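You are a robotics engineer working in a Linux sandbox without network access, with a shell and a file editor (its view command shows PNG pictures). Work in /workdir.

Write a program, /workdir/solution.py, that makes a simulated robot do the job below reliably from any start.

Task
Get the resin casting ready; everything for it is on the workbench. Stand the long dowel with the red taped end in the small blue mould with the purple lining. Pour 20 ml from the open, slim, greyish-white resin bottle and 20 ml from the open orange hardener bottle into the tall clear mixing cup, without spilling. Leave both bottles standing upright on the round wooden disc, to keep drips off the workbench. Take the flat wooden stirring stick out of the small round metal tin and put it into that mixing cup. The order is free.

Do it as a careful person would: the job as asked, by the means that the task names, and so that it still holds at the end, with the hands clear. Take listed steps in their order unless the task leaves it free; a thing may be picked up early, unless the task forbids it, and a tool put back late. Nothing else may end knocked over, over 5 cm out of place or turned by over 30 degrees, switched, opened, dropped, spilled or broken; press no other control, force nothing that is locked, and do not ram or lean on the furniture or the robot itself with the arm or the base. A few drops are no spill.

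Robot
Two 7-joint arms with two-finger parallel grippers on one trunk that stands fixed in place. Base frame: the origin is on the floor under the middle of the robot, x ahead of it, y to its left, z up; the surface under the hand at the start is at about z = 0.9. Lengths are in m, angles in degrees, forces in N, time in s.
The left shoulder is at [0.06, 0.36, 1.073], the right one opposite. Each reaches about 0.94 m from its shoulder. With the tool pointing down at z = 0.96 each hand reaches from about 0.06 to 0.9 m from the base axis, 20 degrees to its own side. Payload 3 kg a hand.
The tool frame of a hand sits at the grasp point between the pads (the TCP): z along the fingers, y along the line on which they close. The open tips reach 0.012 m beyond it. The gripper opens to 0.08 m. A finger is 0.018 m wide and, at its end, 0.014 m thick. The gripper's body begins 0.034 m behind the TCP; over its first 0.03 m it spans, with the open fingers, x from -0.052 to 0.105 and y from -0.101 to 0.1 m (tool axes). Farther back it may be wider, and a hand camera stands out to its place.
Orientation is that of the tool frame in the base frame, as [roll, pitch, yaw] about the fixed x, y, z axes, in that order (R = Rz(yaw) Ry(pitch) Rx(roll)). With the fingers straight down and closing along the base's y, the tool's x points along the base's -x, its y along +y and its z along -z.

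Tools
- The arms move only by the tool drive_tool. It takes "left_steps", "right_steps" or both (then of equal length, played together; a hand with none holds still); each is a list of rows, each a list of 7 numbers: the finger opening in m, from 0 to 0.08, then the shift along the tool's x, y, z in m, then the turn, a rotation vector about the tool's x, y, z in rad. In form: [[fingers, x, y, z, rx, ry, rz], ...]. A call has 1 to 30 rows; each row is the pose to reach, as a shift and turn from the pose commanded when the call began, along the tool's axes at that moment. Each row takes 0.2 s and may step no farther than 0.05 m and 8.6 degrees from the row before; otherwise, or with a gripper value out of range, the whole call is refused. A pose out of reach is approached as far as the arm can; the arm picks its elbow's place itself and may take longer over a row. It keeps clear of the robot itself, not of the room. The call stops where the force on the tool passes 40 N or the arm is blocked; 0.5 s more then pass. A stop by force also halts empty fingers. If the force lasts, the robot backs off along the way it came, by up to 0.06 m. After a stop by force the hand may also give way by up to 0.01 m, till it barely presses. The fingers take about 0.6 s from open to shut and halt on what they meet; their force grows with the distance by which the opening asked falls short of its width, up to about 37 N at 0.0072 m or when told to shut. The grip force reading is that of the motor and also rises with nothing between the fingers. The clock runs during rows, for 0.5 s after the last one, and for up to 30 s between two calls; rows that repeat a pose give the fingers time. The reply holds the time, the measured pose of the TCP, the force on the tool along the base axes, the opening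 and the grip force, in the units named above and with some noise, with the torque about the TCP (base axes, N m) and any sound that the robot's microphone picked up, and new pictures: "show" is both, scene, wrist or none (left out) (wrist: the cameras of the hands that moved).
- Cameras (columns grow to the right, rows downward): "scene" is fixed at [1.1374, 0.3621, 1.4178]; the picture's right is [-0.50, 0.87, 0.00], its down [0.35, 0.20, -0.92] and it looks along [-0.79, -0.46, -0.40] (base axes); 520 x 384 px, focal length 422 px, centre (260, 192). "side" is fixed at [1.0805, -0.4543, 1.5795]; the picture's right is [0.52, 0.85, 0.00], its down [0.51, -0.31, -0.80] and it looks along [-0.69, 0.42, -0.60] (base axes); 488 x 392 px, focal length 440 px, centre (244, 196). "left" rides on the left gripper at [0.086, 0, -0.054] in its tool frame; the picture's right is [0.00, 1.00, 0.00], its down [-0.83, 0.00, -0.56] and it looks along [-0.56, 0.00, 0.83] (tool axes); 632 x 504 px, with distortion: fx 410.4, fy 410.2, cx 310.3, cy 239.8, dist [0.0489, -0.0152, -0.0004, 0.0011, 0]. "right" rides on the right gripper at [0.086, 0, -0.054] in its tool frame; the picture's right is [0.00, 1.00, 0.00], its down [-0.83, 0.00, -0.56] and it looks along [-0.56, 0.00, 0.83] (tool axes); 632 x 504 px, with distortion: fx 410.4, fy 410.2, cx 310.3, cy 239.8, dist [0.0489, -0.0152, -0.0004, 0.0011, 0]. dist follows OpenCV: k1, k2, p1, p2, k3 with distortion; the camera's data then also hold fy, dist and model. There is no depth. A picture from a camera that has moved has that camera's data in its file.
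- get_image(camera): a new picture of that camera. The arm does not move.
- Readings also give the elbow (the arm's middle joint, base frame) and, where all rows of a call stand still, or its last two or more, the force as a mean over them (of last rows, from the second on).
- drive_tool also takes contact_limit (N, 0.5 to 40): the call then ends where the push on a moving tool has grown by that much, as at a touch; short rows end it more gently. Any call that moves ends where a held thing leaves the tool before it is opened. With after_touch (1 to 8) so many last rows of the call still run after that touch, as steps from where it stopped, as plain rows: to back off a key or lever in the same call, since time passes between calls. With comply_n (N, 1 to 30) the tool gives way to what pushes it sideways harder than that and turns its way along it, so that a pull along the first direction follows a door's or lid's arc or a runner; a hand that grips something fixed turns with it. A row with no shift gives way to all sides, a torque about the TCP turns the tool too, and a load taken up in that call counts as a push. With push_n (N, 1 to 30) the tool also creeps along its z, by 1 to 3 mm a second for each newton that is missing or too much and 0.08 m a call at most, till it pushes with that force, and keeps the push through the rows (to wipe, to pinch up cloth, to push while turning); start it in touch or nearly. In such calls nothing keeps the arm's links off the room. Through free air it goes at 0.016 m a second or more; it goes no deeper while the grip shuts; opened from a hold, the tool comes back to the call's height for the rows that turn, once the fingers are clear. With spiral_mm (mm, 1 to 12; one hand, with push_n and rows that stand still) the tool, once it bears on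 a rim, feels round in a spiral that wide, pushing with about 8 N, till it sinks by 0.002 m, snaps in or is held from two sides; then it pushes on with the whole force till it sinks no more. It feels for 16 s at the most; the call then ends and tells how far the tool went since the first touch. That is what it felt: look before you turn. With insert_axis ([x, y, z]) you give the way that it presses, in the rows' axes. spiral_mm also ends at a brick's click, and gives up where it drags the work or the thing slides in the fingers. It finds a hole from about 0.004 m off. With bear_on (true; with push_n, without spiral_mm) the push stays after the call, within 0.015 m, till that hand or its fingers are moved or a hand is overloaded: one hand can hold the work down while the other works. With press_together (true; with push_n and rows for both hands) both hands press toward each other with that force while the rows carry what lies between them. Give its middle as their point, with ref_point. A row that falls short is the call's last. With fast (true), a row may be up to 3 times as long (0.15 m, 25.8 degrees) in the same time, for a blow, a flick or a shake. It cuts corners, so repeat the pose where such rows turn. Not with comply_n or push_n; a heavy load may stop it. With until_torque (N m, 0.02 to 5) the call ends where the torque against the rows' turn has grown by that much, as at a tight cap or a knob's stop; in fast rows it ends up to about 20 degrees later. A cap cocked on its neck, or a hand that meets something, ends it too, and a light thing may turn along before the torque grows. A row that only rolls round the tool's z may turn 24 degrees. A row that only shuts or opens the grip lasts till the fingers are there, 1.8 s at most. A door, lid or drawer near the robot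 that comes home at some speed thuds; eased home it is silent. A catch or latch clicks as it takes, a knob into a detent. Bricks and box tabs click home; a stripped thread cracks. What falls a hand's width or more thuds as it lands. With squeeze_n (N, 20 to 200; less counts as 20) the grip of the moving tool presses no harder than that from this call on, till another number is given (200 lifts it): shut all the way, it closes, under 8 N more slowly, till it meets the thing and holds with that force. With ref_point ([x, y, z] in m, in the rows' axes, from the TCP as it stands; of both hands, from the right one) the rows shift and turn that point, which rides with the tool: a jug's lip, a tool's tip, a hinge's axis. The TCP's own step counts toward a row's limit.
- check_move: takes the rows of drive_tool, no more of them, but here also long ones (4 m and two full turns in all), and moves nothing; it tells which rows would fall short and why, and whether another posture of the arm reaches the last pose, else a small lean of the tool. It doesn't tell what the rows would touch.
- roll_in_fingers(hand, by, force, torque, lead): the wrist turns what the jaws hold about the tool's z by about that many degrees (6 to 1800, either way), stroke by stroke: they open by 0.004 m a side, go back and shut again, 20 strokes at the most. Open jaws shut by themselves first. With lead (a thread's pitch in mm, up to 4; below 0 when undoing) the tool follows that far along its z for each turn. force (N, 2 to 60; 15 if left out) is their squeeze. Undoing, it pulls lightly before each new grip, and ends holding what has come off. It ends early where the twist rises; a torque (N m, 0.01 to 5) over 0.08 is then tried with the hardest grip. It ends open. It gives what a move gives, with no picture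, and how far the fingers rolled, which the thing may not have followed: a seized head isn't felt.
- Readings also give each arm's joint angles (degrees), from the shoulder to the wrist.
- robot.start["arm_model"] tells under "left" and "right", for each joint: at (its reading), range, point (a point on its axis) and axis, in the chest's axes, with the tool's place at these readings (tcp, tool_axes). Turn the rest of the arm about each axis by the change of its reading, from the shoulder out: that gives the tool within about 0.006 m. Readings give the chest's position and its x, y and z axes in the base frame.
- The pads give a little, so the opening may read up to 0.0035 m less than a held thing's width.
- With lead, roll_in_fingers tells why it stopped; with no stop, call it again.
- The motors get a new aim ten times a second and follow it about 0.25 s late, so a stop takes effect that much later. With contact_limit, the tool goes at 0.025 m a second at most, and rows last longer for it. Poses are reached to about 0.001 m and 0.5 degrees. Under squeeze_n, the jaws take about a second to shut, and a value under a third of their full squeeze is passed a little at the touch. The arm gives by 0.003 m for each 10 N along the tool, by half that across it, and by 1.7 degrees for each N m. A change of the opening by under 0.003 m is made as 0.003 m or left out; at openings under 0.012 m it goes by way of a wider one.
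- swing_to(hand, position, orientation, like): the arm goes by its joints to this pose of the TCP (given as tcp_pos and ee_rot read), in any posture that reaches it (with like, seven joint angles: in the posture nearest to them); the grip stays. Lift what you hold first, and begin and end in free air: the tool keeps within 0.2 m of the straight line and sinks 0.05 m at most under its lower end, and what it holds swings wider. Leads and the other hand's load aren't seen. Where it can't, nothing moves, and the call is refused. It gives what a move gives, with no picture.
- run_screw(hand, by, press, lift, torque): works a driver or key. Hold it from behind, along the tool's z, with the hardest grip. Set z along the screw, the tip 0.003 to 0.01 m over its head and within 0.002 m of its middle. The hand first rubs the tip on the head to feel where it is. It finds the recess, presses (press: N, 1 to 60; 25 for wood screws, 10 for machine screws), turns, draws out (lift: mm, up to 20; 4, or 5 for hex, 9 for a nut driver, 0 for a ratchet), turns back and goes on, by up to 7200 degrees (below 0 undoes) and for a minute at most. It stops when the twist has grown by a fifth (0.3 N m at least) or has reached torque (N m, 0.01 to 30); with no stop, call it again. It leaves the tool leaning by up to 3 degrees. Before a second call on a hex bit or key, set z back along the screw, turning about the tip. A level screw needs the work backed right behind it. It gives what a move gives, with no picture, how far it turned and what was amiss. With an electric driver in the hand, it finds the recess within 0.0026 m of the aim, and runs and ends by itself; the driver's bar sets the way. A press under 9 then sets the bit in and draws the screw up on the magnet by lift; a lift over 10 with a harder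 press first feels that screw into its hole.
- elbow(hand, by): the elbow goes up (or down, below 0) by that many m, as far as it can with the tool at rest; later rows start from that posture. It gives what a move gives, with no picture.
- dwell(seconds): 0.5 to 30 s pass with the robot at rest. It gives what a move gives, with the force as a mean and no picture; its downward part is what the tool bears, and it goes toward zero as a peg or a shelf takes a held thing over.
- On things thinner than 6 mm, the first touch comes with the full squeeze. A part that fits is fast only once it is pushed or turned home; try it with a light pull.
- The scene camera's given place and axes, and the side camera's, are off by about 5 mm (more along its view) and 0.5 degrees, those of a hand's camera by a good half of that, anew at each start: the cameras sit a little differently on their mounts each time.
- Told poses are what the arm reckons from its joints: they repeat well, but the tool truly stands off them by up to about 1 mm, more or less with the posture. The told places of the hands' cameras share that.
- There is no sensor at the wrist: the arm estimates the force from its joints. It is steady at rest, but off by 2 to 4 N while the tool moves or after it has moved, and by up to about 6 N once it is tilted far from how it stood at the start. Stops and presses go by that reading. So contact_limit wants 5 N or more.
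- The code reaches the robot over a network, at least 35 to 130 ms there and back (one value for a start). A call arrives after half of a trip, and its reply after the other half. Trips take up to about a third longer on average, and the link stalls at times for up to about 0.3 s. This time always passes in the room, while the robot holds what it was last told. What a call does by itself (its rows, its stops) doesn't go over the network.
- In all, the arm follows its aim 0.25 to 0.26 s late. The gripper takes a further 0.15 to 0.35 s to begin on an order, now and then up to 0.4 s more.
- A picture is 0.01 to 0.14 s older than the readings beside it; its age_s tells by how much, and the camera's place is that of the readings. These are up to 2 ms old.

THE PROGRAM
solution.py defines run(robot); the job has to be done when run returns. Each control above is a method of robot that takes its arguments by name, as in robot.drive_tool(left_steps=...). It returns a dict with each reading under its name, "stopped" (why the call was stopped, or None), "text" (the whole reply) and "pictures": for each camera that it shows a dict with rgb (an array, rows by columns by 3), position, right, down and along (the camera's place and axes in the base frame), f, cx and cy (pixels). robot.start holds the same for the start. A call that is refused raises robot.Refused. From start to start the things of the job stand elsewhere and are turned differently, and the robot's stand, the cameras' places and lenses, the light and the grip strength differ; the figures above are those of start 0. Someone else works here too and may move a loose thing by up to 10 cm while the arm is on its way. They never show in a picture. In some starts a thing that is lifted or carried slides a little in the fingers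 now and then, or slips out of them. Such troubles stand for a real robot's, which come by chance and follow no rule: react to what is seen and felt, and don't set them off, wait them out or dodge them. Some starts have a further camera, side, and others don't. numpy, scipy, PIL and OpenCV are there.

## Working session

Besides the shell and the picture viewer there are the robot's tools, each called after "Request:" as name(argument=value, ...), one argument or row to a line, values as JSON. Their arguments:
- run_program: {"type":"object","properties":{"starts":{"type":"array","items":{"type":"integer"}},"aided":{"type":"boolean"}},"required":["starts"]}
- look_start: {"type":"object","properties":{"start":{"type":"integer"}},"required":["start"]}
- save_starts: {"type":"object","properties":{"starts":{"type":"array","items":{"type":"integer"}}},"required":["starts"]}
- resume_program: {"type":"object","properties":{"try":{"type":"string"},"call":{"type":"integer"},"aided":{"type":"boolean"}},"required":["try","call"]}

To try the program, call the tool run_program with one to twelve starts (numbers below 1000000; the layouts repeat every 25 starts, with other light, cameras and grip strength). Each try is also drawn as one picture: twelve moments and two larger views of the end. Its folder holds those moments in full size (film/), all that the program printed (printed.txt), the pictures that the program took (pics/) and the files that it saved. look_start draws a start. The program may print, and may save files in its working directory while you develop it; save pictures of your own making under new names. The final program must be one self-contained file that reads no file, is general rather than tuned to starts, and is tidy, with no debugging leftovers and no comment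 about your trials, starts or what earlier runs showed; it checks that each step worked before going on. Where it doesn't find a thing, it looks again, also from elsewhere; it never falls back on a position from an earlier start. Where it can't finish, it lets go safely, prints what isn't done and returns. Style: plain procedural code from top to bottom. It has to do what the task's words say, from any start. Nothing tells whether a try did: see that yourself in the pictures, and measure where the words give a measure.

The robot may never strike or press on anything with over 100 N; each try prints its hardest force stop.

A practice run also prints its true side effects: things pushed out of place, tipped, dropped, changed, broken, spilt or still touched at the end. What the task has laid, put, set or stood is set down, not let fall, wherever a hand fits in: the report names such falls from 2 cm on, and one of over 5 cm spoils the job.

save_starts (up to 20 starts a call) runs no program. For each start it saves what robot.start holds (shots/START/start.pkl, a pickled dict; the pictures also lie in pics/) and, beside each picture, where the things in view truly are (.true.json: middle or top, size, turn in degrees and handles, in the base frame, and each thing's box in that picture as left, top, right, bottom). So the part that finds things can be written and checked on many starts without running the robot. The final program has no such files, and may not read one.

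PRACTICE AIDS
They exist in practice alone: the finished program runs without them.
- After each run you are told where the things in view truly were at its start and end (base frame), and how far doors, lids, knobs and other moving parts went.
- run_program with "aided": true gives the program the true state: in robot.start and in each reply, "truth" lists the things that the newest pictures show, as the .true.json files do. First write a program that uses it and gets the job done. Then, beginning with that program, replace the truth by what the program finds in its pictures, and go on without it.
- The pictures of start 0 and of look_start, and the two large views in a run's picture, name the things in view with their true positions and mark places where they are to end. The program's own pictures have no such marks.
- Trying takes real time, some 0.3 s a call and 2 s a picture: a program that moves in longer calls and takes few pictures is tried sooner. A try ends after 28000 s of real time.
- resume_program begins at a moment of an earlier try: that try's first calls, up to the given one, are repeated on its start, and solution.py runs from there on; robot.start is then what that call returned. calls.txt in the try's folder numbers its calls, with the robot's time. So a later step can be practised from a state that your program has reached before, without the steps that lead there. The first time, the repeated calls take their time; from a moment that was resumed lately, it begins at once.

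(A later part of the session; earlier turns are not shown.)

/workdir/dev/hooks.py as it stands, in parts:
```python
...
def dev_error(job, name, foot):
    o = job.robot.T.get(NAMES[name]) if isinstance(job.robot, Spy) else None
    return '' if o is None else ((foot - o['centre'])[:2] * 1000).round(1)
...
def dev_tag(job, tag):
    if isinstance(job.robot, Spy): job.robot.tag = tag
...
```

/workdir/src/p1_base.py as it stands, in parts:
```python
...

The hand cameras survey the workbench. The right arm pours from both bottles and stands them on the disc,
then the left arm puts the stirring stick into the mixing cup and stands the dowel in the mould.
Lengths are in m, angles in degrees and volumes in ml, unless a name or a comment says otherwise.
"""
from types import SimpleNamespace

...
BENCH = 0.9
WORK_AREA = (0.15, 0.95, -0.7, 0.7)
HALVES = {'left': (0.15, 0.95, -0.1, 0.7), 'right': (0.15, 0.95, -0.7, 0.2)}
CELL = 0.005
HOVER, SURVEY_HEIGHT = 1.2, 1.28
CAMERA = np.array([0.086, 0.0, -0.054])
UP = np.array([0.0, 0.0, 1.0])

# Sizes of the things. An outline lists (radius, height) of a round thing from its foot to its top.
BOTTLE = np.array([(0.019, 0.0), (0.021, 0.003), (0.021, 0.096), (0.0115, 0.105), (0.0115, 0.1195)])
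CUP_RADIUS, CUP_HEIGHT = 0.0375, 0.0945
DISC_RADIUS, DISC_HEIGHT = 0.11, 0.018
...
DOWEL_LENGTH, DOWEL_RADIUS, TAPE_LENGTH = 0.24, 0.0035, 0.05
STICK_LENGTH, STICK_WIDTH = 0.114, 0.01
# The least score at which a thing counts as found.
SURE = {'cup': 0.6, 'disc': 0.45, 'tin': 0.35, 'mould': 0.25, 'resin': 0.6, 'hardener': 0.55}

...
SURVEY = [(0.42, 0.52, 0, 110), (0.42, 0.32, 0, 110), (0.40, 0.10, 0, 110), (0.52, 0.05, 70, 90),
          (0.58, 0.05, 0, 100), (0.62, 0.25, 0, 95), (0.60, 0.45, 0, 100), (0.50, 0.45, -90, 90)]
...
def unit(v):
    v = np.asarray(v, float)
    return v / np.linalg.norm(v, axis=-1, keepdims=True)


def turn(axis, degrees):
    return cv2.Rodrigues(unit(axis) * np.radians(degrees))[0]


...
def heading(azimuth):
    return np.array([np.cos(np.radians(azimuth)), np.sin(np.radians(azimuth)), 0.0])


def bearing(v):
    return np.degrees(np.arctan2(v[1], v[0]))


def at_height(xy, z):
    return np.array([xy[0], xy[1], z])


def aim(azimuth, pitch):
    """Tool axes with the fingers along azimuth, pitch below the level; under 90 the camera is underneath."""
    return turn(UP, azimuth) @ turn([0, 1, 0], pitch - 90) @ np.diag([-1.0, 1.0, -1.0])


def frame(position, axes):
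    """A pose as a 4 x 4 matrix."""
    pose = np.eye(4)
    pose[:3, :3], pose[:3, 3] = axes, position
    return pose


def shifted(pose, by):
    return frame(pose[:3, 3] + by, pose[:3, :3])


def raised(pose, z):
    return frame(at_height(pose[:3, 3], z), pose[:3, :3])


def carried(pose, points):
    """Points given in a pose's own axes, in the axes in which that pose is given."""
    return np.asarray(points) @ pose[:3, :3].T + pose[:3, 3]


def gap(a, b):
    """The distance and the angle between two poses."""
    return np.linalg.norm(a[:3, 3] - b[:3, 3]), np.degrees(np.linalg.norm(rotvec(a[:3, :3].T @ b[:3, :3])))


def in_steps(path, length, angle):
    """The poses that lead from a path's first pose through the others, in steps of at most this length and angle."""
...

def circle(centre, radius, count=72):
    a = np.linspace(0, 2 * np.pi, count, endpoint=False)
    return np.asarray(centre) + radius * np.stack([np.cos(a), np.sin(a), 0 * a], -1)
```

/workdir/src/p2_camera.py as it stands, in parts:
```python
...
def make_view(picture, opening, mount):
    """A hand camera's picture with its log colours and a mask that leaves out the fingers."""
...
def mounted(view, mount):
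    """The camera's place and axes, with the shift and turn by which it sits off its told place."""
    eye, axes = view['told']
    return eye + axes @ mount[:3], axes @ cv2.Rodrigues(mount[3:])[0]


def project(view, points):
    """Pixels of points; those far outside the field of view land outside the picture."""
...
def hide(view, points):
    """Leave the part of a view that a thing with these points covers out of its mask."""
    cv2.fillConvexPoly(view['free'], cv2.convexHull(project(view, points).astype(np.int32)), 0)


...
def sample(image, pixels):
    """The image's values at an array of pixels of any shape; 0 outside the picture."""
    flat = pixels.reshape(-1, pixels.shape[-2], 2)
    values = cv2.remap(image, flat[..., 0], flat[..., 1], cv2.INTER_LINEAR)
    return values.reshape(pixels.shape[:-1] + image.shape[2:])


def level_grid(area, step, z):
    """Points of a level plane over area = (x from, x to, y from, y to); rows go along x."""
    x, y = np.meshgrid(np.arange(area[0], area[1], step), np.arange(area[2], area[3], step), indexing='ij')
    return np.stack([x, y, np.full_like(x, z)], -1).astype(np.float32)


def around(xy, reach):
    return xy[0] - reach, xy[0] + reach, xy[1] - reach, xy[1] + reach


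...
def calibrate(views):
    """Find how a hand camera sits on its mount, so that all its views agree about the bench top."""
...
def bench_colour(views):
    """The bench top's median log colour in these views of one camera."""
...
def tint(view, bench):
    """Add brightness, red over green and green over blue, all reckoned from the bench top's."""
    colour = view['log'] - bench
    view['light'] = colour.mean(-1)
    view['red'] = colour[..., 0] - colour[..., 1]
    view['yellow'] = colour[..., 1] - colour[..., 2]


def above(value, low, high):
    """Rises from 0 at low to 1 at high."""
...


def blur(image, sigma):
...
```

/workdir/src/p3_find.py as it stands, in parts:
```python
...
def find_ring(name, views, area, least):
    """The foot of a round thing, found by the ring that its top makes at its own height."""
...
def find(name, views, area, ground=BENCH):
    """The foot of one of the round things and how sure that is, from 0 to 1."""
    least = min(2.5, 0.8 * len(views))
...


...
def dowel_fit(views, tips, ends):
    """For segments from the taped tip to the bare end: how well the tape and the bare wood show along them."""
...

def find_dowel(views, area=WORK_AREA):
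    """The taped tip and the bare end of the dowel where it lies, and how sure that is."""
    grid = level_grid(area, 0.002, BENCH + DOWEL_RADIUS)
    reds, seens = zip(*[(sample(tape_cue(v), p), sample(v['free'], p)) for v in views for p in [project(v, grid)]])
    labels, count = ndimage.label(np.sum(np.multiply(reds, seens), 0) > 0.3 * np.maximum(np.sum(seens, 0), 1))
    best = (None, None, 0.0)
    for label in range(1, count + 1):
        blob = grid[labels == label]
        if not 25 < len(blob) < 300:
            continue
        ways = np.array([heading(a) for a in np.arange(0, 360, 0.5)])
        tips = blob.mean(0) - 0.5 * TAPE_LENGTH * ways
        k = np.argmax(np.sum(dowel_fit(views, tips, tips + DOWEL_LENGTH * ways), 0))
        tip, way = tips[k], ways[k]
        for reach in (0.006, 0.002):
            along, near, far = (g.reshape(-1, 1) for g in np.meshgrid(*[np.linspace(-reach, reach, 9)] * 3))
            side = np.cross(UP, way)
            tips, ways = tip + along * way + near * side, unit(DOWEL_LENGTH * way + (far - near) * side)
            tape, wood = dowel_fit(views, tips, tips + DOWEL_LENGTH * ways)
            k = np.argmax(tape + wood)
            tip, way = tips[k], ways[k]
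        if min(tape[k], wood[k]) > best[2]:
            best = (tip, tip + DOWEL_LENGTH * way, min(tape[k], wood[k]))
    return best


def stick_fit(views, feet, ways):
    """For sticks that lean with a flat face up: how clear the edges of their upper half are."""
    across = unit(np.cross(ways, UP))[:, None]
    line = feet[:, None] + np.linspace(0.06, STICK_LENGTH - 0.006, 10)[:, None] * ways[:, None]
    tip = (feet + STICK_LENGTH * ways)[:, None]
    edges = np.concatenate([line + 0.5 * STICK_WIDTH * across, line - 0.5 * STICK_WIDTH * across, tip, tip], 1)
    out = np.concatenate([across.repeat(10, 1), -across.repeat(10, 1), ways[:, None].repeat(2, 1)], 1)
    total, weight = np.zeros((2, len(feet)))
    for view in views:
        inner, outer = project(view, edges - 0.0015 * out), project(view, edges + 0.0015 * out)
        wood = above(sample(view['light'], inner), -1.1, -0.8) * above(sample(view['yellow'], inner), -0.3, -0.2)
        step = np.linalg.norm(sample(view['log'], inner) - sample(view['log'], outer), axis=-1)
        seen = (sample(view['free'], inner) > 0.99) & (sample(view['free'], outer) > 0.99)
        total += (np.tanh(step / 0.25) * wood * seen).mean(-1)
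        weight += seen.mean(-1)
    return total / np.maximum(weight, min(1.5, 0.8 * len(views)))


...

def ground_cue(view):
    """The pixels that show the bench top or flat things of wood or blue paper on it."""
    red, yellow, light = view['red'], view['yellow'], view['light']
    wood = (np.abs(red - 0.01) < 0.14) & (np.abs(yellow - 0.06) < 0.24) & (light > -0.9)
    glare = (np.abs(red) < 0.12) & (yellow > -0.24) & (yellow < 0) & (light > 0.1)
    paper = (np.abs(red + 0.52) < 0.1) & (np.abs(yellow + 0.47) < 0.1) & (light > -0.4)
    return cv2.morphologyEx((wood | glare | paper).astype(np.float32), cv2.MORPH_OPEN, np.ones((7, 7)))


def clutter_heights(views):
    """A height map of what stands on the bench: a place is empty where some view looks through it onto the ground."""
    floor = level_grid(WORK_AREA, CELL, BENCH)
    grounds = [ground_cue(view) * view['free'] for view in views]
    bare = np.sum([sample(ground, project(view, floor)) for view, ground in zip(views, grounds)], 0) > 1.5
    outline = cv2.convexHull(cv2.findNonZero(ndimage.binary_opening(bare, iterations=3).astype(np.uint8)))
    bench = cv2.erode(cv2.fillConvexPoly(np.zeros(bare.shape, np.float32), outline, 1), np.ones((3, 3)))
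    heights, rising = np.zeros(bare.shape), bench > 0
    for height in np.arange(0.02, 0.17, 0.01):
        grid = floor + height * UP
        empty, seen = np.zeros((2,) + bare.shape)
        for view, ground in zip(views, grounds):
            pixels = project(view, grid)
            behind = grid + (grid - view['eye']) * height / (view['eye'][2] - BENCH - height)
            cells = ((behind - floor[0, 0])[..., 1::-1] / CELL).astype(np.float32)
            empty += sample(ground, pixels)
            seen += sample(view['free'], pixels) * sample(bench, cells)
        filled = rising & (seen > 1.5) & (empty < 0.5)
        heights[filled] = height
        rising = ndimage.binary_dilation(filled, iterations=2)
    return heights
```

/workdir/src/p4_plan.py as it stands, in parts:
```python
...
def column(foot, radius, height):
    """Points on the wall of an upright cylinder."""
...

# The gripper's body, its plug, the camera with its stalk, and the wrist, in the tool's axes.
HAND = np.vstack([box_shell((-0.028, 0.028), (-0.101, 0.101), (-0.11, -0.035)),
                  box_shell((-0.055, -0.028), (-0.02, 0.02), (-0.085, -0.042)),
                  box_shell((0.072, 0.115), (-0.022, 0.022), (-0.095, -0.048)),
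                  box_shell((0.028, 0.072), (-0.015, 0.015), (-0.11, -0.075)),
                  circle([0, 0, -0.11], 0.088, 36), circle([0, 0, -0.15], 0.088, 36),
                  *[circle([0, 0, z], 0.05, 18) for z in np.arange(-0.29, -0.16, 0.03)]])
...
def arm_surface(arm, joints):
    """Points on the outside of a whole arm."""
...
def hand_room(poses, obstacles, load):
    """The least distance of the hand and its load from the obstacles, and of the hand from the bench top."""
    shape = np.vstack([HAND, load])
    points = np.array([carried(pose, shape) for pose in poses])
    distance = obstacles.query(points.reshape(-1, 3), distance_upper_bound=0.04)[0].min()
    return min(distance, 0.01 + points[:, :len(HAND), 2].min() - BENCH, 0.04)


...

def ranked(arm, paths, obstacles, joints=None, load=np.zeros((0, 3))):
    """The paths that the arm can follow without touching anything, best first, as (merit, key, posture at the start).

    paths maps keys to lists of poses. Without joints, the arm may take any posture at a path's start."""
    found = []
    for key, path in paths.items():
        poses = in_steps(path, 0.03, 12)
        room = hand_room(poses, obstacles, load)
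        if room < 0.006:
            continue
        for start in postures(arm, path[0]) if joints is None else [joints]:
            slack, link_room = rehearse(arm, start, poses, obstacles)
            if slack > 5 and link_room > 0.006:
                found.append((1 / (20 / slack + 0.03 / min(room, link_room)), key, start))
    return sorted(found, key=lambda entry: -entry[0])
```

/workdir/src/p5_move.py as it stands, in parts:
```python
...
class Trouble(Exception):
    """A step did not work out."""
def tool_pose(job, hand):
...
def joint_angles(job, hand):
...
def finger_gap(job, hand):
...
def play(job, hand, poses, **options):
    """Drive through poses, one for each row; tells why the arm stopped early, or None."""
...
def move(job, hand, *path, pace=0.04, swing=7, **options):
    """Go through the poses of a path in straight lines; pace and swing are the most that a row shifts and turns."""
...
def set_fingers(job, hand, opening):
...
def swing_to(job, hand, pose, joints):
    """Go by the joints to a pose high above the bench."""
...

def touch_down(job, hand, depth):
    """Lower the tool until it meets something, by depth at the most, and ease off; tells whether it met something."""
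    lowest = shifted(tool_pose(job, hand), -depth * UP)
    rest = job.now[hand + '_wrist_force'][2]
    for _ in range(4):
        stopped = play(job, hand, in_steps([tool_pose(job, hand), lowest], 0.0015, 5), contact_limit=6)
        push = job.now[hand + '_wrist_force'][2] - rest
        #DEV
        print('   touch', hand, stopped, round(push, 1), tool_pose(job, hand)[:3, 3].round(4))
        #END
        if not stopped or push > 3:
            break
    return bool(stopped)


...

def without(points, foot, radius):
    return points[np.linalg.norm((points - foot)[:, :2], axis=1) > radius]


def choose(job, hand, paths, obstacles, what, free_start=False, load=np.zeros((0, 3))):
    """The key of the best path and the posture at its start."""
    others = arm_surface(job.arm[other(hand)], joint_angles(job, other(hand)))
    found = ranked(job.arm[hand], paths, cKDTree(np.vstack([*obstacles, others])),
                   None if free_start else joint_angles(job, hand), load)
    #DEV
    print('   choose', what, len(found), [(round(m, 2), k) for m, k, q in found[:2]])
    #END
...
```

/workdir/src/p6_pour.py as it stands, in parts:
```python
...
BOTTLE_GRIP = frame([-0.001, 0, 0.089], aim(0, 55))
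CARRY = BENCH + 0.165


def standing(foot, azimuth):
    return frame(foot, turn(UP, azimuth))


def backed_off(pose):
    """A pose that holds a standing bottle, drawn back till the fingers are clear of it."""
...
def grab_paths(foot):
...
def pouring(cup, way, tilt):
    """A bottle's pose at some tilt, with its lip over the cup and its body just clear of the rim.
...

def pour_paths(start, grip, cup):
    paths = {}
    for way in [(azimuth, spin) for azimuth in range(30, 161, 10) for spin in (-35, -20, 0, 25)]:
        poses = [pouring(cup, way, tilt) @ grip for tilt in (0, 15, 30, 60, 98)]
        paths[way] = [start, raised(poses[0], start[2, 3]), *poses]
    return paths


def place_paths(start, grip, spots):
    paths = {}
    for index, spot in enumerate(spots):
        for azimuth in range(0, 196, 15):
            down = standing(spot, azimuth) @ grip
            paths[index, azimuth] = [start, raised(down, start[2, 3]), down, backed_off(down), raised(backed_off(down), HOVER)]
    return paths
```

```bash
cd /workdir; python3 - <<'E'
p='src/p1_base.py'; s=open(p).read()
s=s.replace('''The hand cameras survey the workbench. The right arm pours from both bottles and stands them on the disc,
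then the left arm puts the stirring stick into the mixing cup and stands the dowel in the mould.
''','''Both hand cameras survey the workbench before each step, to find the things and to see what is done.
The right arm pours from each bottle, reading the amount off the level in the bottle, and stands it on the disc.
Then the stirring stick goes into the mixing cup and the dowel into the mould, with the free hand looking on.
''')
s=s.replace("from types import SimpleNamespace","from collections import Counter\nfrom types import SimpleNamespace")
s=s.replace("HALVES = {'left': (0.15, 0.95, -0.1, 0.7), 'right': (0.15, 0.95, -0.7, 0.2)}\n","")
s=s.replace("UP = np.array([0.0, 0.0, 1.0])\n","UP = np.array([0.0, 0.0, 1.0])\nNOTHING = np.zeros((0, 3))\nHANDS = ('left', 'right')\n")
s=s.replace("'resin': 0.6, 'hardener': 0.55}","'resin': 0.6, 'hardener': 0.55,\n       'stick': 0.4, 'dowel': 0.3}")
s=s.replace('''def circle(centre''','''def apart(a, b):
    """The distance between places as seen from above."""
    return np.linalg.norm((a - b)[..., :2], axis=-1)


def variants(middle, spans, counts):
    """All combinations of values that lie evenly within spans of the middle ones, as rows."""
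    values = [np.linspace(m - s, m + s, n) for m, s, n in zip(middle, spans, counts)]
    return np.stack(np.meshgrid(*values), -1).reshape(-1, len(values))


def circle(centre''')
open(p,'w').write(s)

p='src/p3_find.py'; s=open(p).read()
a=s.index('def stick_fit'); b=s.index('def ground_cue')
s=s[:a]+'''def stick_fit(views, feet, ways, facing):
    """For sticks with a flat face toward facing: how clear the edges are of the half that is away from the foot."""
    across = unit(np.cross(ways, facing))[:, None]
    line = feet[:, None] + np.linspace(0.06, STICK_LENGTH - 0.006, 10)[:, None] * ways[:, None]
    tip = (feet + STICK_LENGTH * ways)[:, None]
    edges = np.concatenate([line + 0.5 * STICK_WIDTH * across, line - 0.5 * STICK_WIDTH * across, tip, tip], 1)
    out = np.concatenate([across.repeat(10, 1), -across.repeat(10, 1), ways[:, None].repeat(2, 1)], 1)
    total, weight = np.zeros((2, len(feet)))
    for view in views:
        inner, outer = project(view, edges - 0.0015 * out), project(view, edges + 0.0015 * out)
        wood = above(sample(view['light'], inner), -1.1, -0.8) * above(sample(view['yellow'], inner), -0.3, -0.2)
        step = np.linalg.norm(sample(view['log'], inner) - sample(view['log'], outer), axis=-1)
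        seen = (sample(view['free'], inner) > 0.99) & (sample(view['free'], outer) > 0.99)
        total += (np.tanh(step / 0.25) * wood * seen).mean(-1)
        weight += seen.mean(-1)
    return total / np.maximum(weight, min(1.5, 0.8 * len(views)))


def find_stick(views, holder, radius, height):
    """The foot and direction of the stick that leans in a round holder, and how sure that is."""
    best = np.array([180.0, 0.0, 68.0])
    for spans, counts in (((180, 30, 18), (91, 7, 10)), ((4, 10, 4), (9, 9, 9))):
        tries = variants(best, spans, counts)
        on_rim, skew, slope = np.radians(np.minimum(tries, [720, 90, 89])).T
        rests = holder + np.stack([np.cos(on_rim), np.sin(on_rim), 0 * slope], -1) * (radius - 0.003) + height * UP
        ways = np.stack([np.cos(on_rim + skew) * np.cos(slope), np.sin(on_rim + skew) * np.cos(slope), np.sin(slope)], -1)
        feet = rests - ways * (height - 0.004) / ways[:, 2:]
        score = stick_fit(views, feet, ways, UP) * (apart(feet, holder) < radius)
        k = np.argmax(score)
        best = tries[k]
    return feet[k], ways[k], float(score[k])


def find_standing_dowel(views, mould):
    """The tip and the upper end of the dowel where it leans in the mould, and how sure that is."""
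    best = np.array([180.0, 25.0, 0.0, 0.0])
    for spans, counts in (((180, 24, 0, 0), (181, 25, 1, 1)), ((4, 4, 0.006, 0.006), (9, 9, 5, 5))):
        tries = variants(best, spans, counts)
        azimuth, lean = np.radians(tries[:, :2]).T
        ways = np.stack([np.cos(azimuth) * np.sin(lean), np.sin(azimuth) * np.sin(lean), np.cos(lean)], -1)
        tips = mould + np.c_[tries[:, 2:], np.full(len(tries), 0.033)] - 0.018 * ways
        score = dowel_fit(views, tips, tips + DOWEL_LENGTH * ways)[1]
        k = np.argmax(score)
        best = tries[k]
    return tips[k], tips[k] + DOWEL_LENGTH * ways[k], float(score[k])


'''+s[b:]
s=s.replace("def find_dowel(views, area=WORK_AREA):","def find_dowel(views):").replace("grid = level_grid(area, 0.002, BENCH + DOWEL_RADIUS)","grid = level_grid(WORK_AREA, 0.002, BENCH + DOWEL_RADIUS)")
s=s.replace("along, near, far = (g.reshape(-1, 1) for g in np.meshgrid(*[np.linspace(-reach, reach, 9)] * 3))","ahead, near, far = variants([0] * 3, [reach] * 3, [9] * 3).T[..., None]")
s=s.replace("tip + along * way + near * side","tip + ahead * way + near * side")
s=s.replace('''def clutter_heights(views):
    """A height map of what stands on the bench: a place is empty where some view looks through it onto the ground."""''','''def find_clutter(views):
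    """Points that fill what stands on the bench: a place is empty where some view looks through it onto the ground."""''')
s=s.replace("heights, rising = np.zeros(bare.shape), bench > 0","points, rising = [], bench > 0").replace("        heights[filled] = height\n","        points.append(grid[filled])\n").replace("    return heights","    return np.vstack(points)")
open(p,'w').write(s)

p='src/p4_plan.py'; s=open(p).read()
s=s.replace("0.01 + points[:, :len(HAND), 2].min() - BENCH, 0.04)","points[:, :len(HAND), 2].min() - BENCH - 0.005, 0.04)")
s=s.replace("def ranked(arm, paths, obstacles, joints=None, load=np.zeros((0, 3))):","def ranked(arm, paths, obstacles, joints, load):")
s=s.replace('''# The gripper's body''','''def without(points, foot, radius):
    return points[apart(points, foot) > radius]


def fingers(opening):
    """Points on the fingers, in the tool's axes."""
    return np.array([(x, sign * (opening / 2 + y), z) for x in (-0.009, 0.009) for sign in (-1, 1)
                     for z in np.linspace(-0.03, 0.012, 6) for y in (0, 0.017 - 0.25 * z)])


# The gripper's body''')
open(p,'w').write(s)

p='src/p5_move.py'; s=open(p).read()
a=s.index('def touch_down')
s=s[:a]+'''def touch(job, hand, pose):
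    """Creep toward a pose until the tool meets something; tells whether it did."""
    for _ in range(5):
        before = tool_pose(job, hand)
        stopped = play(job, hand, in_steps([before, pose], 0.0015, 1), contact_limit=6)
        #DEV
        note(job, 'touch', hand, bool(stopped), tool_pose(job, hand)[:3, 3].round(4), 'short', round(gap(tool_pose(job, hand), pose)[0], 4))
        #END
        if not stopped or gap(before, tool_pose(job, hand))[0] < 0.001:
            break
    return bool(stopped)


def side(hand):
    return 1 if hand == 'left' else -1


def other(hand):
    return 'right' if hand == 'left' else 'left'


def park(job, hand):
    """Bring an empty hand to its resting place, high up at its own side."""
    pose = frame([0.38, 0.55 * side(hand), 1.33], aim(0, 90))
    if gap(tool_pose(job, hand), pose)[0] > 0.01:
        if tool_pose(job, hand)[2, 3] < SURVEY_HEIGHT - 0.02:
            play(job, hand, in_steps([tool_pose(job, hand), raised(tool_pose(job, hand), SURVEY_HEIGHT)], 0.04, 7))
        swing_to(job, hand, pose, np.radians([-15, -35, -15, 118, -10, 92, -28]))


def picture(job, hand):
    return job.robot.get_image(camera=hand)['pictures'][hand]


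def look(job, hand):
    view = make_view(picture(job, hand), finger_gap(job, hand), job.mount[hand])
    tint(view, job.bench[hand])
    return view


def survey_half(job, hand, shift):
    """Picture a hand's half of the bench from all round; the first survey also calibrates its camera."""
    job.opening[hand] = 0.08
    views = []
    for x, y, azimuth, pitch in SURVEY:
        pose = frame(shift + [x, y * side(hand), SURVEY_HEIGHT], aim(azimuth * side(hand), pitch))
        move(job, hand, pose, pace=0.045, swing=8)
        views.append(make_view(picture(job, hand), 0.08, np.zeros(6)))
    park(job, hand)
    if hand not in job.mount:
        job.mount[hand] = calibrate(views)
    for view in views:
        view['eye'], view['axes'] = mounted(view, job.mount[hand])
    job.bench[hand] = bench_colour(views)
    for view in views:
        tint(view, job.bench[hand])
    return views


def survey(job):
    """Picture the whole bench and map what stands on it; after each setback the viewpoints differ."""
    shift = 0.025 * heading(130 * job.setbacks) * (job.setbacks > 0)
    #DEV
    dev_tag(job, 'survey')
    #END
    for hand in HANDS:
        park(job, hand)
    job.views = [view for hand in HANDS for view in survey_half(job, hand, shift)]
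    job.clutter = find_clutter(job.views)
    job.found = {}


def locate(job, name):
    """The foot of one of the round things in the latest survey."""
    if name not in job.found:
        for area in [around(job.seen[name], 0.03), WORK_AREA] if name in job.seen else [WORK_AREA]:
            foot, score = find(name, job.views, area)
            #DEV
            note(job, 'locate', name, foot.round(4), round(score, 2), dev_error(job, name, foot))
            #END
            if score > SURE[name] and (area == WORK_AREA or apart(foot, job.seen[name]) < 0.005):
                break
        else:
            raise Trouble(f'the {name} is not to be found')
        job.found[name] = job.seen[name] = foot
    return job.found[name]


def options(job, hand, paths, obstacles, free_start, load):
    """The paths that are clear of the obstacles and of the other arm, best first."""
    others = arm_surface(job.arm[other(hand)], joint_angles(job, other(hand)))
    return ranked(job.arm[hand], paths, cKDTree(np.vstack([obstacles, others])),
                  None if free_start else joint_angles(job, hand), load)


def best_untried(job, found, what):
    """The key and the posture of the best of some options, those tried before counting less."""
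    #DEV
    note(job, 'choose', what, len(found), [(round(float(m), 2), np.round(k, 3).tolist() if not isinstance(k, tuple) or not isinstance(k[0], str) else k) for m, k, q in found[:2]])
    #END
    if not found:
        raise Trouble(f'there is no clear way to {what}')
    _, key, joints = max(found, key=lambda option: option[0] / 3 ** job.tried[what, option[1]])
    job.tried[what, key] += 1
    return key, joints


def choose(job, hand, paths, obstacles, what, free_start=False, load=NOTHING):
    """The key of the best path and the posture at its start."""
    return best_untried(job, options(job, hand, paths, obstacles, free_start, load), what)


def watch(job, hand, name, place, facing=None):
    """Have a free hand find a thing near a place, looking along facing if that is given; returns it and the view."""
    paths = {}
    for azimuth in range(0, 181, 15):
        way = heading(-azimuth * side(hand))
        for pitch in (65, 80) if facing is None or abs(way @ facing) > 0.6 else ():
            axes = aim(bearing(way), pitch)
            pose = frame(at_height(place - 0.33 * way, BENCH + 0.27) - axes @ CAMERA, axes)
            paths[azimuth, pitch] = [raised(pose, SURVEY_HEIGHT), pose]
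    for _ in range(3):
        key, joints = choose(job, hand, paths, job.clutter, f'look at the {name}', free_start=True)
        paths = {near: path for near, path in paths.items() if near == key or abs(near[0] - key[0]) > 20}
        high, pose = paths.pop(key)
        job.opening[hand] = 0.08
        swing_to(job, hand, high, joints)
        move(job, hand, pose)
        view = look(job, hand)
        park(job, hand)
        foot, score = find(name, [view], around(place, 0.12))
        #DEV
        note(job, 'watch', name, foot.round(4), round(score, 2), dev_error(job, name, foot))
        #END
        if score > SURE[name]:
            return foot, view
    raise Trouble(f'the {name} is no longer near its place')


def put_back(job, hand, lift):
    """Set a held thing down where it was taken from; lift is the path on which it was raised."""
    way = unit(lift[1][:3, 3] - lift[0][:3, 3])
    move(job, hand, *lift[:0:-1], shifted(lift[0], 0.025 * way), pace=0.02)
    touch(job, hand, shifted(lift[0], -0.003 * way))


def let_go(job):
    """Open the fingers a little and take both hands out of the way."""
    for hand in HANDS:
        set_fingers(job, hand, min(0.08, max(job.opening[hand], finger_gap(job, hand) + 0.02)))
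    for hand in sorted(HANDS, key=lambda hand: -tool_pose(job, hand)[2, 3]):
        park(job, hand)
'''
open(p,'w').write(s)

p='src/p6_pour.py'; s=open(p).read()
s=s.replace('''CARRY = BENCH + 0.165
''','''CARRY = BENCH + 0.165
BORE = 0.02
DOSE = 20e-6 / (np.pi * BORE ** 2)
LEVELS = np.arange(0.015, 0.082, 0.0002)

# A bottle tilted by 82 degrees keeps about this level, and each further degree takes so much off it.
KEPT, KEPT_PER_DEGREE = 0.058, 0.0033
''')
a=s.index('def pour_paths')
s=s[:a]+'''def pour_paths(start, grip, cup):
    paths = {}
    for way in [(azimuth, spin) for azimuth in range(30, 161, 10) for spin in (-35, -20, 0, 25)]:
        poses = [pouring(cup, way, tilt) @ grip for tilt in (0, 15, 30, 60, 98)]
        paths[way] = [start, raised(poses[0], start[2, 3]), *poses]
    return paths


def place_paths(start, grip, disc, alone):
    """Ways to stand a bottle on the disc; the first one goes to the far side, to leave room for the second."""
    paths = {}
    for azimuth in range(0, 196, 15):
        for aside in [0] if alone else range(0, 360, 45):
            down = standing(disc + DISC_HEIGHT * UP + 0.048 * heading(azimuth + aside), azimuth) @ grip
            paths[azimuth, aside] = [start, raised(down, start[2, 3]), down, backed_off(down), raised(backed_off(down), HOVER)]
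    return paths


def wall_points(radius, angles, heights):
    """Points of a bottle's wall in its own axes; the angles count from the side that faces the camera."""
    angle, height = np.meshgrid(np.radians(angles), heights)
    return np.stack([-radius * np.cos(angle), radius * np.sin(angle), height], -1)


def unprinted(name, view):
    """A mask of the pixels that show neither the print of that bottle's label nor a glint."""
    blue = view['log'][..., 2]
    if name == 'resin':
        marked = cv2.morphologyEx(blue, cv2.MORPH_BLACKHAT, np.ones((15, 15))) > 0.15
        marked |= cv2.morphologyEx(blue, cv2.MORPH_TOPHAT, np.ones((1, 41))) > 0.3
    else:
        marked = cv2.morphologyEx(blue, cv2.MORPH_TOPHAT, np.ones((13, 13))) > 0.22
    return 1 - cv2.dilate(marked.astype(np.float32), np.ones((3, 3)))


def rise(view, image, mask, angles, depth):
    """For each level, from -1 to 1: how the image rises across it, along an arc of the liquid's edge."""
    pixels = project(view, wall_points(BORE, angles, LEVELS))
    seen = (sample(mask, pixels) > 0.99).astype(float)
    offsets = np.arange(-60, 61) * (LEVELS[1] - LEVELS[0])
    means, shares = [], []
    for sign in (1, -1):
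        band = np.exp(-0.5 * (offsets / depth) ** 2) * (sign * offsets > 0)
        shares.append(ndimage.correlate1d(seen, band / band.sum(), axis=0))
        means.append(ndimage.correlate1d(seen * sample(image, pixels), band / band.sum(), axis=0) / (shares[-1] + 1e-6))
    weight = above(np.minimum(*shares), 0.3, 1)
    return (np.tanh(means[0] - means[1]) * weight).sum(1) / (weight.sum(1) + 5)


def level_evidence(name, view):
    """For each level, how much the near and the far edge of the liquid's surface show there."""
    red, yellow, light, mask = view['red'], view['yellow'], view['light'], unprinted(name, view)
    near, far = np.linspace(-72, 72, 90), np.linspace(100, 260, 90)
    if name == 'resin':
        edges = [((red - yellow) / 0.03, near, 0.0008), ((light + 2 * red) / 0.06, far, 0.0008)]
    else:
        edges = [((-red - 0.5 * yellow) / 0.13, near, 0.0008), ((yellow - 0.3 * red) / 0.13, far, 0.0008), (-red / 0.5, near, 0.004)]
    return ndimage.gaussian_filter1d(sum(rise(view, image, mask, angles, depth) for image, angles, depth in edges), 2)


def slide(pivot, forward, up, pitch):
    """The pose of a thing after it has shifted, and turned about y through a pivot."""
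    spin = turn([0, 1, 0], pitch)
    return frame(pivot + [forward, 0, up] - spin @ pivot, spin)


def slide_between(before, view, level):
    """The pose that a held bottle has slid to between two views given in its axes, or None if it has stayed."""
    heights = np.arange(-0.002, 0.1, 0.001)
    angles = np.degrees(np.arcsin(np.linspace(-0.98, 0.98, 25)))
    wall = wall_points(BOTTLE[1, 0], angles, heights[np.abs(heights - level + 0.005) > 0.01]).reshape(-1, 3)
    old, new = (np.tanh(np.sqrt(np.square(np.gradient(v['log'], axis=(0, 1))).sum((0, 3))) / 0.1) for v in (before, view))
    best = np.zeros(3)
    for sigma, spans, counts in ((4, (0.006, 0.021, 15), (3, 29, 11)), (2, (0.004, 0.0015, 3), (7, 5, 7)),
                                 (1, (0.001, 0.0005, 0.8), (7, 7, 7))):
        tries = np.vstack([np.zeros(3), variants(best, spans, counts)])
        pattern = sample(blur(old, sigma), project(before, wall))
        found = sample(blur(new, sigma), project(view, [carried(slide(BOTTLE_GRIP[:3, 3], *x), wall) for x in tries]))
        match = unit(found - found.mean(1, keepdims=True)) @ unit(pattern - pattern.mean())
        best = tries[np.argmax(match)]
    return slide(BOTTLE_GRIP[:3, 3], *best) if match.max() > match[0] + 0.08 else None


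def bottle_pose(job, hold):
    return tool_pose(job, 'right') @ np.linalg.inv(hold.grip)


def bottle_load(hold):
    """Points on a held bottle and on the fingers, in the tool's axes."""
    return np.vstack([carried(np.linalg.inv(hold.grip), column(np.zeros(3), BOTTLE[1, 0], BOTTLE[-1, 1])), fingers(0.08)])


def upright(job, hold):
    """The tool's pose that holds the bottle upright at carrying height, where it is."""
    pose = bottle_pose(job, hold)
    return standing(at_height(pose[:3, 3], CARRY), bearing(pose[:3, 1]) - 90) @ hold.grip


def check_hold(job, hold):
    """Look at the held bottle and note any slide; returns whether it slid, and the view of what lies round it."""
    if finger_gap(job, 'right') < 0.03:
        raise Trouble(f'the {hold.name} bottle is not in the hand')
    view = look(job, 'right')
    close = {**view, 'eye': hold.view['eye'], 'axes': hold.view['axes']}
    moved = slide_between(hold.view, close, hold.level)
    if moved is not None:
        back = np.linalg.inv(moved)
        hold.grip, close['eye'], close['axes'] = back @ hold.grip, carried(back, close['eye']), back[:3, :3] @ close['axes']
    #DEV
    note(job, 'hold', None if moved is None else (moved[:3, 3] * 1000).round(1), 'error', dev_held(job, hold.name, bottle_pose(job, hold)))
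    #END
    hold.view = close
    hide(view, carried(bottle_pose(job, hold), column(-0.003 * UP, 0.023, 0.1)))
    return moved is not None, view


def read_level(hold, low, high):
    """The level in the held bottle, which lies between low and high, or None where it doesn't show clearly."""
    evidence = level_evidence(hold.name, hold.view) * (LEVELS > low) * (LEVELS < high)
    level = LEVELS[np.argmax(evidence)]
    rival = evidence[np.abs(LEVELS - level) > 0.0025].max()
    #DEV
    note(None, 'level', round(level * 1000, 1), 'score', round(evidence.max(), 2), 'rival', round(rival, 2))
    #END
    return level if evidence.max() > max(0.25, 1.15 * rival) else None


def take_bottle(job, name, foot, obstacles):
    """Grip a standing bottle; returns the hold, and the path on which to lift it."""
    paths = grab_paths(foot)
    azimuth, joints = choose(job, 'right', paths, obstacles, f'take the {name}', free_start=True, load=fingers(0.08))
    hover, near, grasp, lifted = paths[azimuth]
    swing_to(job, 'right', hover, joints)
    for pose in (hover, near):
        move(job, 'right', pose)
        #DEV
        dev_tag(job, name + ' near')
        #END
        seen, score = find(name, [look(job, 'right')], around(foot, 0.03), foot[2])
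        #DEV
        note(job, 'near', name, round(score, 2), ((seen - foot) * 1000).round(1), dev_error(job, name, seen))
        #END
    if score < 0.35 or apart(seen, foot) > 0.008:
        raise Trouble(f'the {name} bottle has been moved')
    move(job, 'right', grasp, pace=0.015)
    set_fingers(job, 'right', 0)
    if not 0.036 < finger_gap(job, 'right') < 0.044:
        raise Trouble(f'the fingers did not close round the {name} bottle')
    #DEV
    dev_tag(job, name + ' shut')
    #END
    hold = SimpleNamespace(name=name, grip=BOTTLE_GRIP, view=look(job, 'right'))
    back = np.linalg.inv(bottle_pose(job, hold))
    hold.view['eye'], hold.view['axes'] = carried(back, hold.view['eye']), back[:3, :3] @ hold.view['axes']
    hold.level = LEVELS[np.argmax(level_evidence(name, hold.view))]
    return hold, [grasp, lifted]


def bring_over_cup(job, hold, cup, obstacles):
    """Hold the bottle upright over the cup, placed for pouring; returns the way of pouring."""
    move(job, 'right', upright(job, hold), pace=0.02)
    paths = pour_paths(tool_pose(job, 'right'), hold.grip, cup)
    way, _ = choose(job, 'right', paths, np.vstack([obstacles, column(cup, CUP_RADIUS, CUP_HEIGHT)]),
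                    f'pour the {hold.name}', load=bottle_load(hold))
    move(job, 'right', *paths[way][1:3], pace=0.03)
    return way


def dip(job, hold, cup, way, tilt):
    """Tilt the bottle over the cup, let it run and right it again; tells whether it got to that tilt."""
    tilts = np.r_[np.arange(0, tilt - 9, 7), np.linspace(tilt - 8, tilt, 5)]
    stopped = play(job, 'right', in_steps([tool_pose(job, 'right'), *[pouring(cup, way, t) @ hold.grip for t in tilts]], 0.045, 8.3))
    if not stopped:
        job.now = job.robot.dwell(seconds=5)
    reached = np.degrees(np.arccos(min(bottle_pose(job, hold)[2, 2], 1)))
    #DEV
    note(job, 'dip', round(tilt, 1), round(reached, 1), stopped)
    #END
    move(job, 'right', *[pouring(cup, way, t) @ hold.grip for t in np.linspace(max(reached - 5, 0), 0, 12)], swing=8.3)
    job.now = job.robot.dwell(seconds=1)
    return not stopped and abs(reached - tilt) < 1


def pour(job, hold, cup, obstacles):
    """Pour the dose into the cup in a few dips, each one aimed by how far the level fell in the one before."""
    kept, tilt, way, fall = KEPT, None, None, 0.0
    for _ in range(16):
        way = way or bring_over_cup(job, hold, cup, obstacles)
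        #DEV
        dev_tag(job, hold.name + ' level')
        #END
        slid, view = check_hold(job, hold)
        seen, score = find('cup', [view], around(cup, 0.03))
        #DEV
        note(job, 'cup', round(score, 2), dev_error(job, 'cup', seen))
        #END
        gone = score < SURE['cup']
        if gone:
            move(job, 'right', shifted(upright(job, hold), 0.08 * UP), pace=0.02)
            seen, _ = watch(job, 'left', 'cup', cup)
        if gone or slid or apart(seen, cup) > 0.006:
            cup, way = seen, None
            if slid:
                kept, tilt = kept - 0.003, None
            continue
        level = read_level(hold, hold.level - fall - 0.003, hold.level + 0.003)
        if level is None:
            way, fall = None, fall + 0.01
            continue
        if tilt is not None:
            fell = hold.level - level
            kept = level - (0.13 * fell if fell > 0.0005 else -0.0015) + KEPT_PER_DEGREE * (tilt - 82)
        hold.level = level
        rest = level - job.goal.setdefault(hold.name, level - DOSE)
        if rest < 0.0006:
            job.poured[hold.name] = 20 * (1 - rest / DOSE)
            return
        fall = min(rest, 0.007) if tilt is None else rest if rest < 0.004 else 0.75 * rest
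        tilt = 82 + (kept - level + 1.13 * fall) / KEPT_PER_DEGREE
        fall += 0.01
        if tilt > 98:
            break
        if not dip(job, hold, cup, way, tilt):
            tilt, way = None, None
    raise Trouble(f'the {hold.name} could not be measured out')


def stand_on_disc(job, hold, disc, obstacles, alone):
    """Set the held bottle down on the disc and draw the hand back."""
    for _ in range(4):
        move(job, 'right', upright(job, hold), pace=0.02)
        paths = place_paths(tool_pose(job, 'right'), hold.grip, disc, alone)
        key, _ = choose(job, 'right', paths, obstacles, f'stand the {hold.name} on the disc', load=bottle_load(hold))
        _, over, down, back, clear = paths[key]
        move(job, 'right', over, shifted(down, 0.035 * UP), pace=0.03)
        #DEV
        dev_tag(job, hold.name + ' over disc')
        #END
        slid, view = check_hold(job, hold)
        score = find_ring('disc', [view], around(disc, 0.005), 0.2)[1]
        #DEV
        note(job, 'disc', round(score, 2), dev_error(job, 'disc', disc))
        #END
        if score < 0.25:
            move(job, 'right', shifted(over, 0.08 * UP), pace=0.02)
            seen, _ = watch(job, 'left', 'disc', disc)
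            if apart(seen, disc) > 0.015:
                disc = seen
                continue
            move(job, 'right', shifted(down, 0.035 * UP), pace=0.03)
        if not slid and touch(job, 'right', shifted(down, -0.008 * UP)):
            set_fingers(job, 'right', 0.08)
            move(job, 'right', backed_off(tool_pose(job, 'right')), pace=0.015)
            move(job, 'right', clear)
            return
    raise Trouble(f'the {hold.name} bottle found no footing on the disc')


def on_disc(job, name):
    """The foot of a bottle if it stands upright on the disc, else None."""
    disc = locate(job, 'disc')
    foot, score = find(name, job.views, around(disc, DISC_RADIUS), BENCH + DISC_HEIGHT)
    #DEV
    note(job, 'on disc', name, round(score, 2), round(apart(foot, disc), 3))
    #END
    return foot if score > SURE[name] and apart(foot, disc) < DISC_RADIUS - BOTTLE[1, 0] else None


def bottle_done(job, name):
    return name in job.poured and on_disc(job, name) is not None


def do_bottle(job, name):
    """Pour the dose from a bottle, unless that is done, and stand the bottle on the disc."""
    cup, disc, foot = locate(job, 'cup'), locate(job, 'disc'), on_disc(job, name)
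    foot = locate(job, name) if foot is None else foot
    clutter = np.vstack([without(job.clutter, foot, 0.045), job.dowel])
    with_cup = np.vstack([clutter, column(cup, CUP_RADIUS, CUP_HEIGHT)])
    hold, lift = take_bottle(job, name, foot, with_cup)
    try:
        move(job, 'right', lift[1], pace=0.02)
        if name not in job.poured:
            pour(job, hold, cup, clutter)
        stand_on_disc(job, hold, disc, with_cup, len(job.poured) < 2)
    except Trouble:
        if job.opening['right'] == 0 and finger_gap(job, 'right') > 0.03:
            move(job, 'right', upright(job, hold), pace=0.02)
            put_back(job, 'right', [pose @ np.linalg.inv(BOTTLE_GRIP) @ hold.grip for pose in lift])
        raise
'''
open(p,'w').write(s)
E
```

```text
(no output)
```

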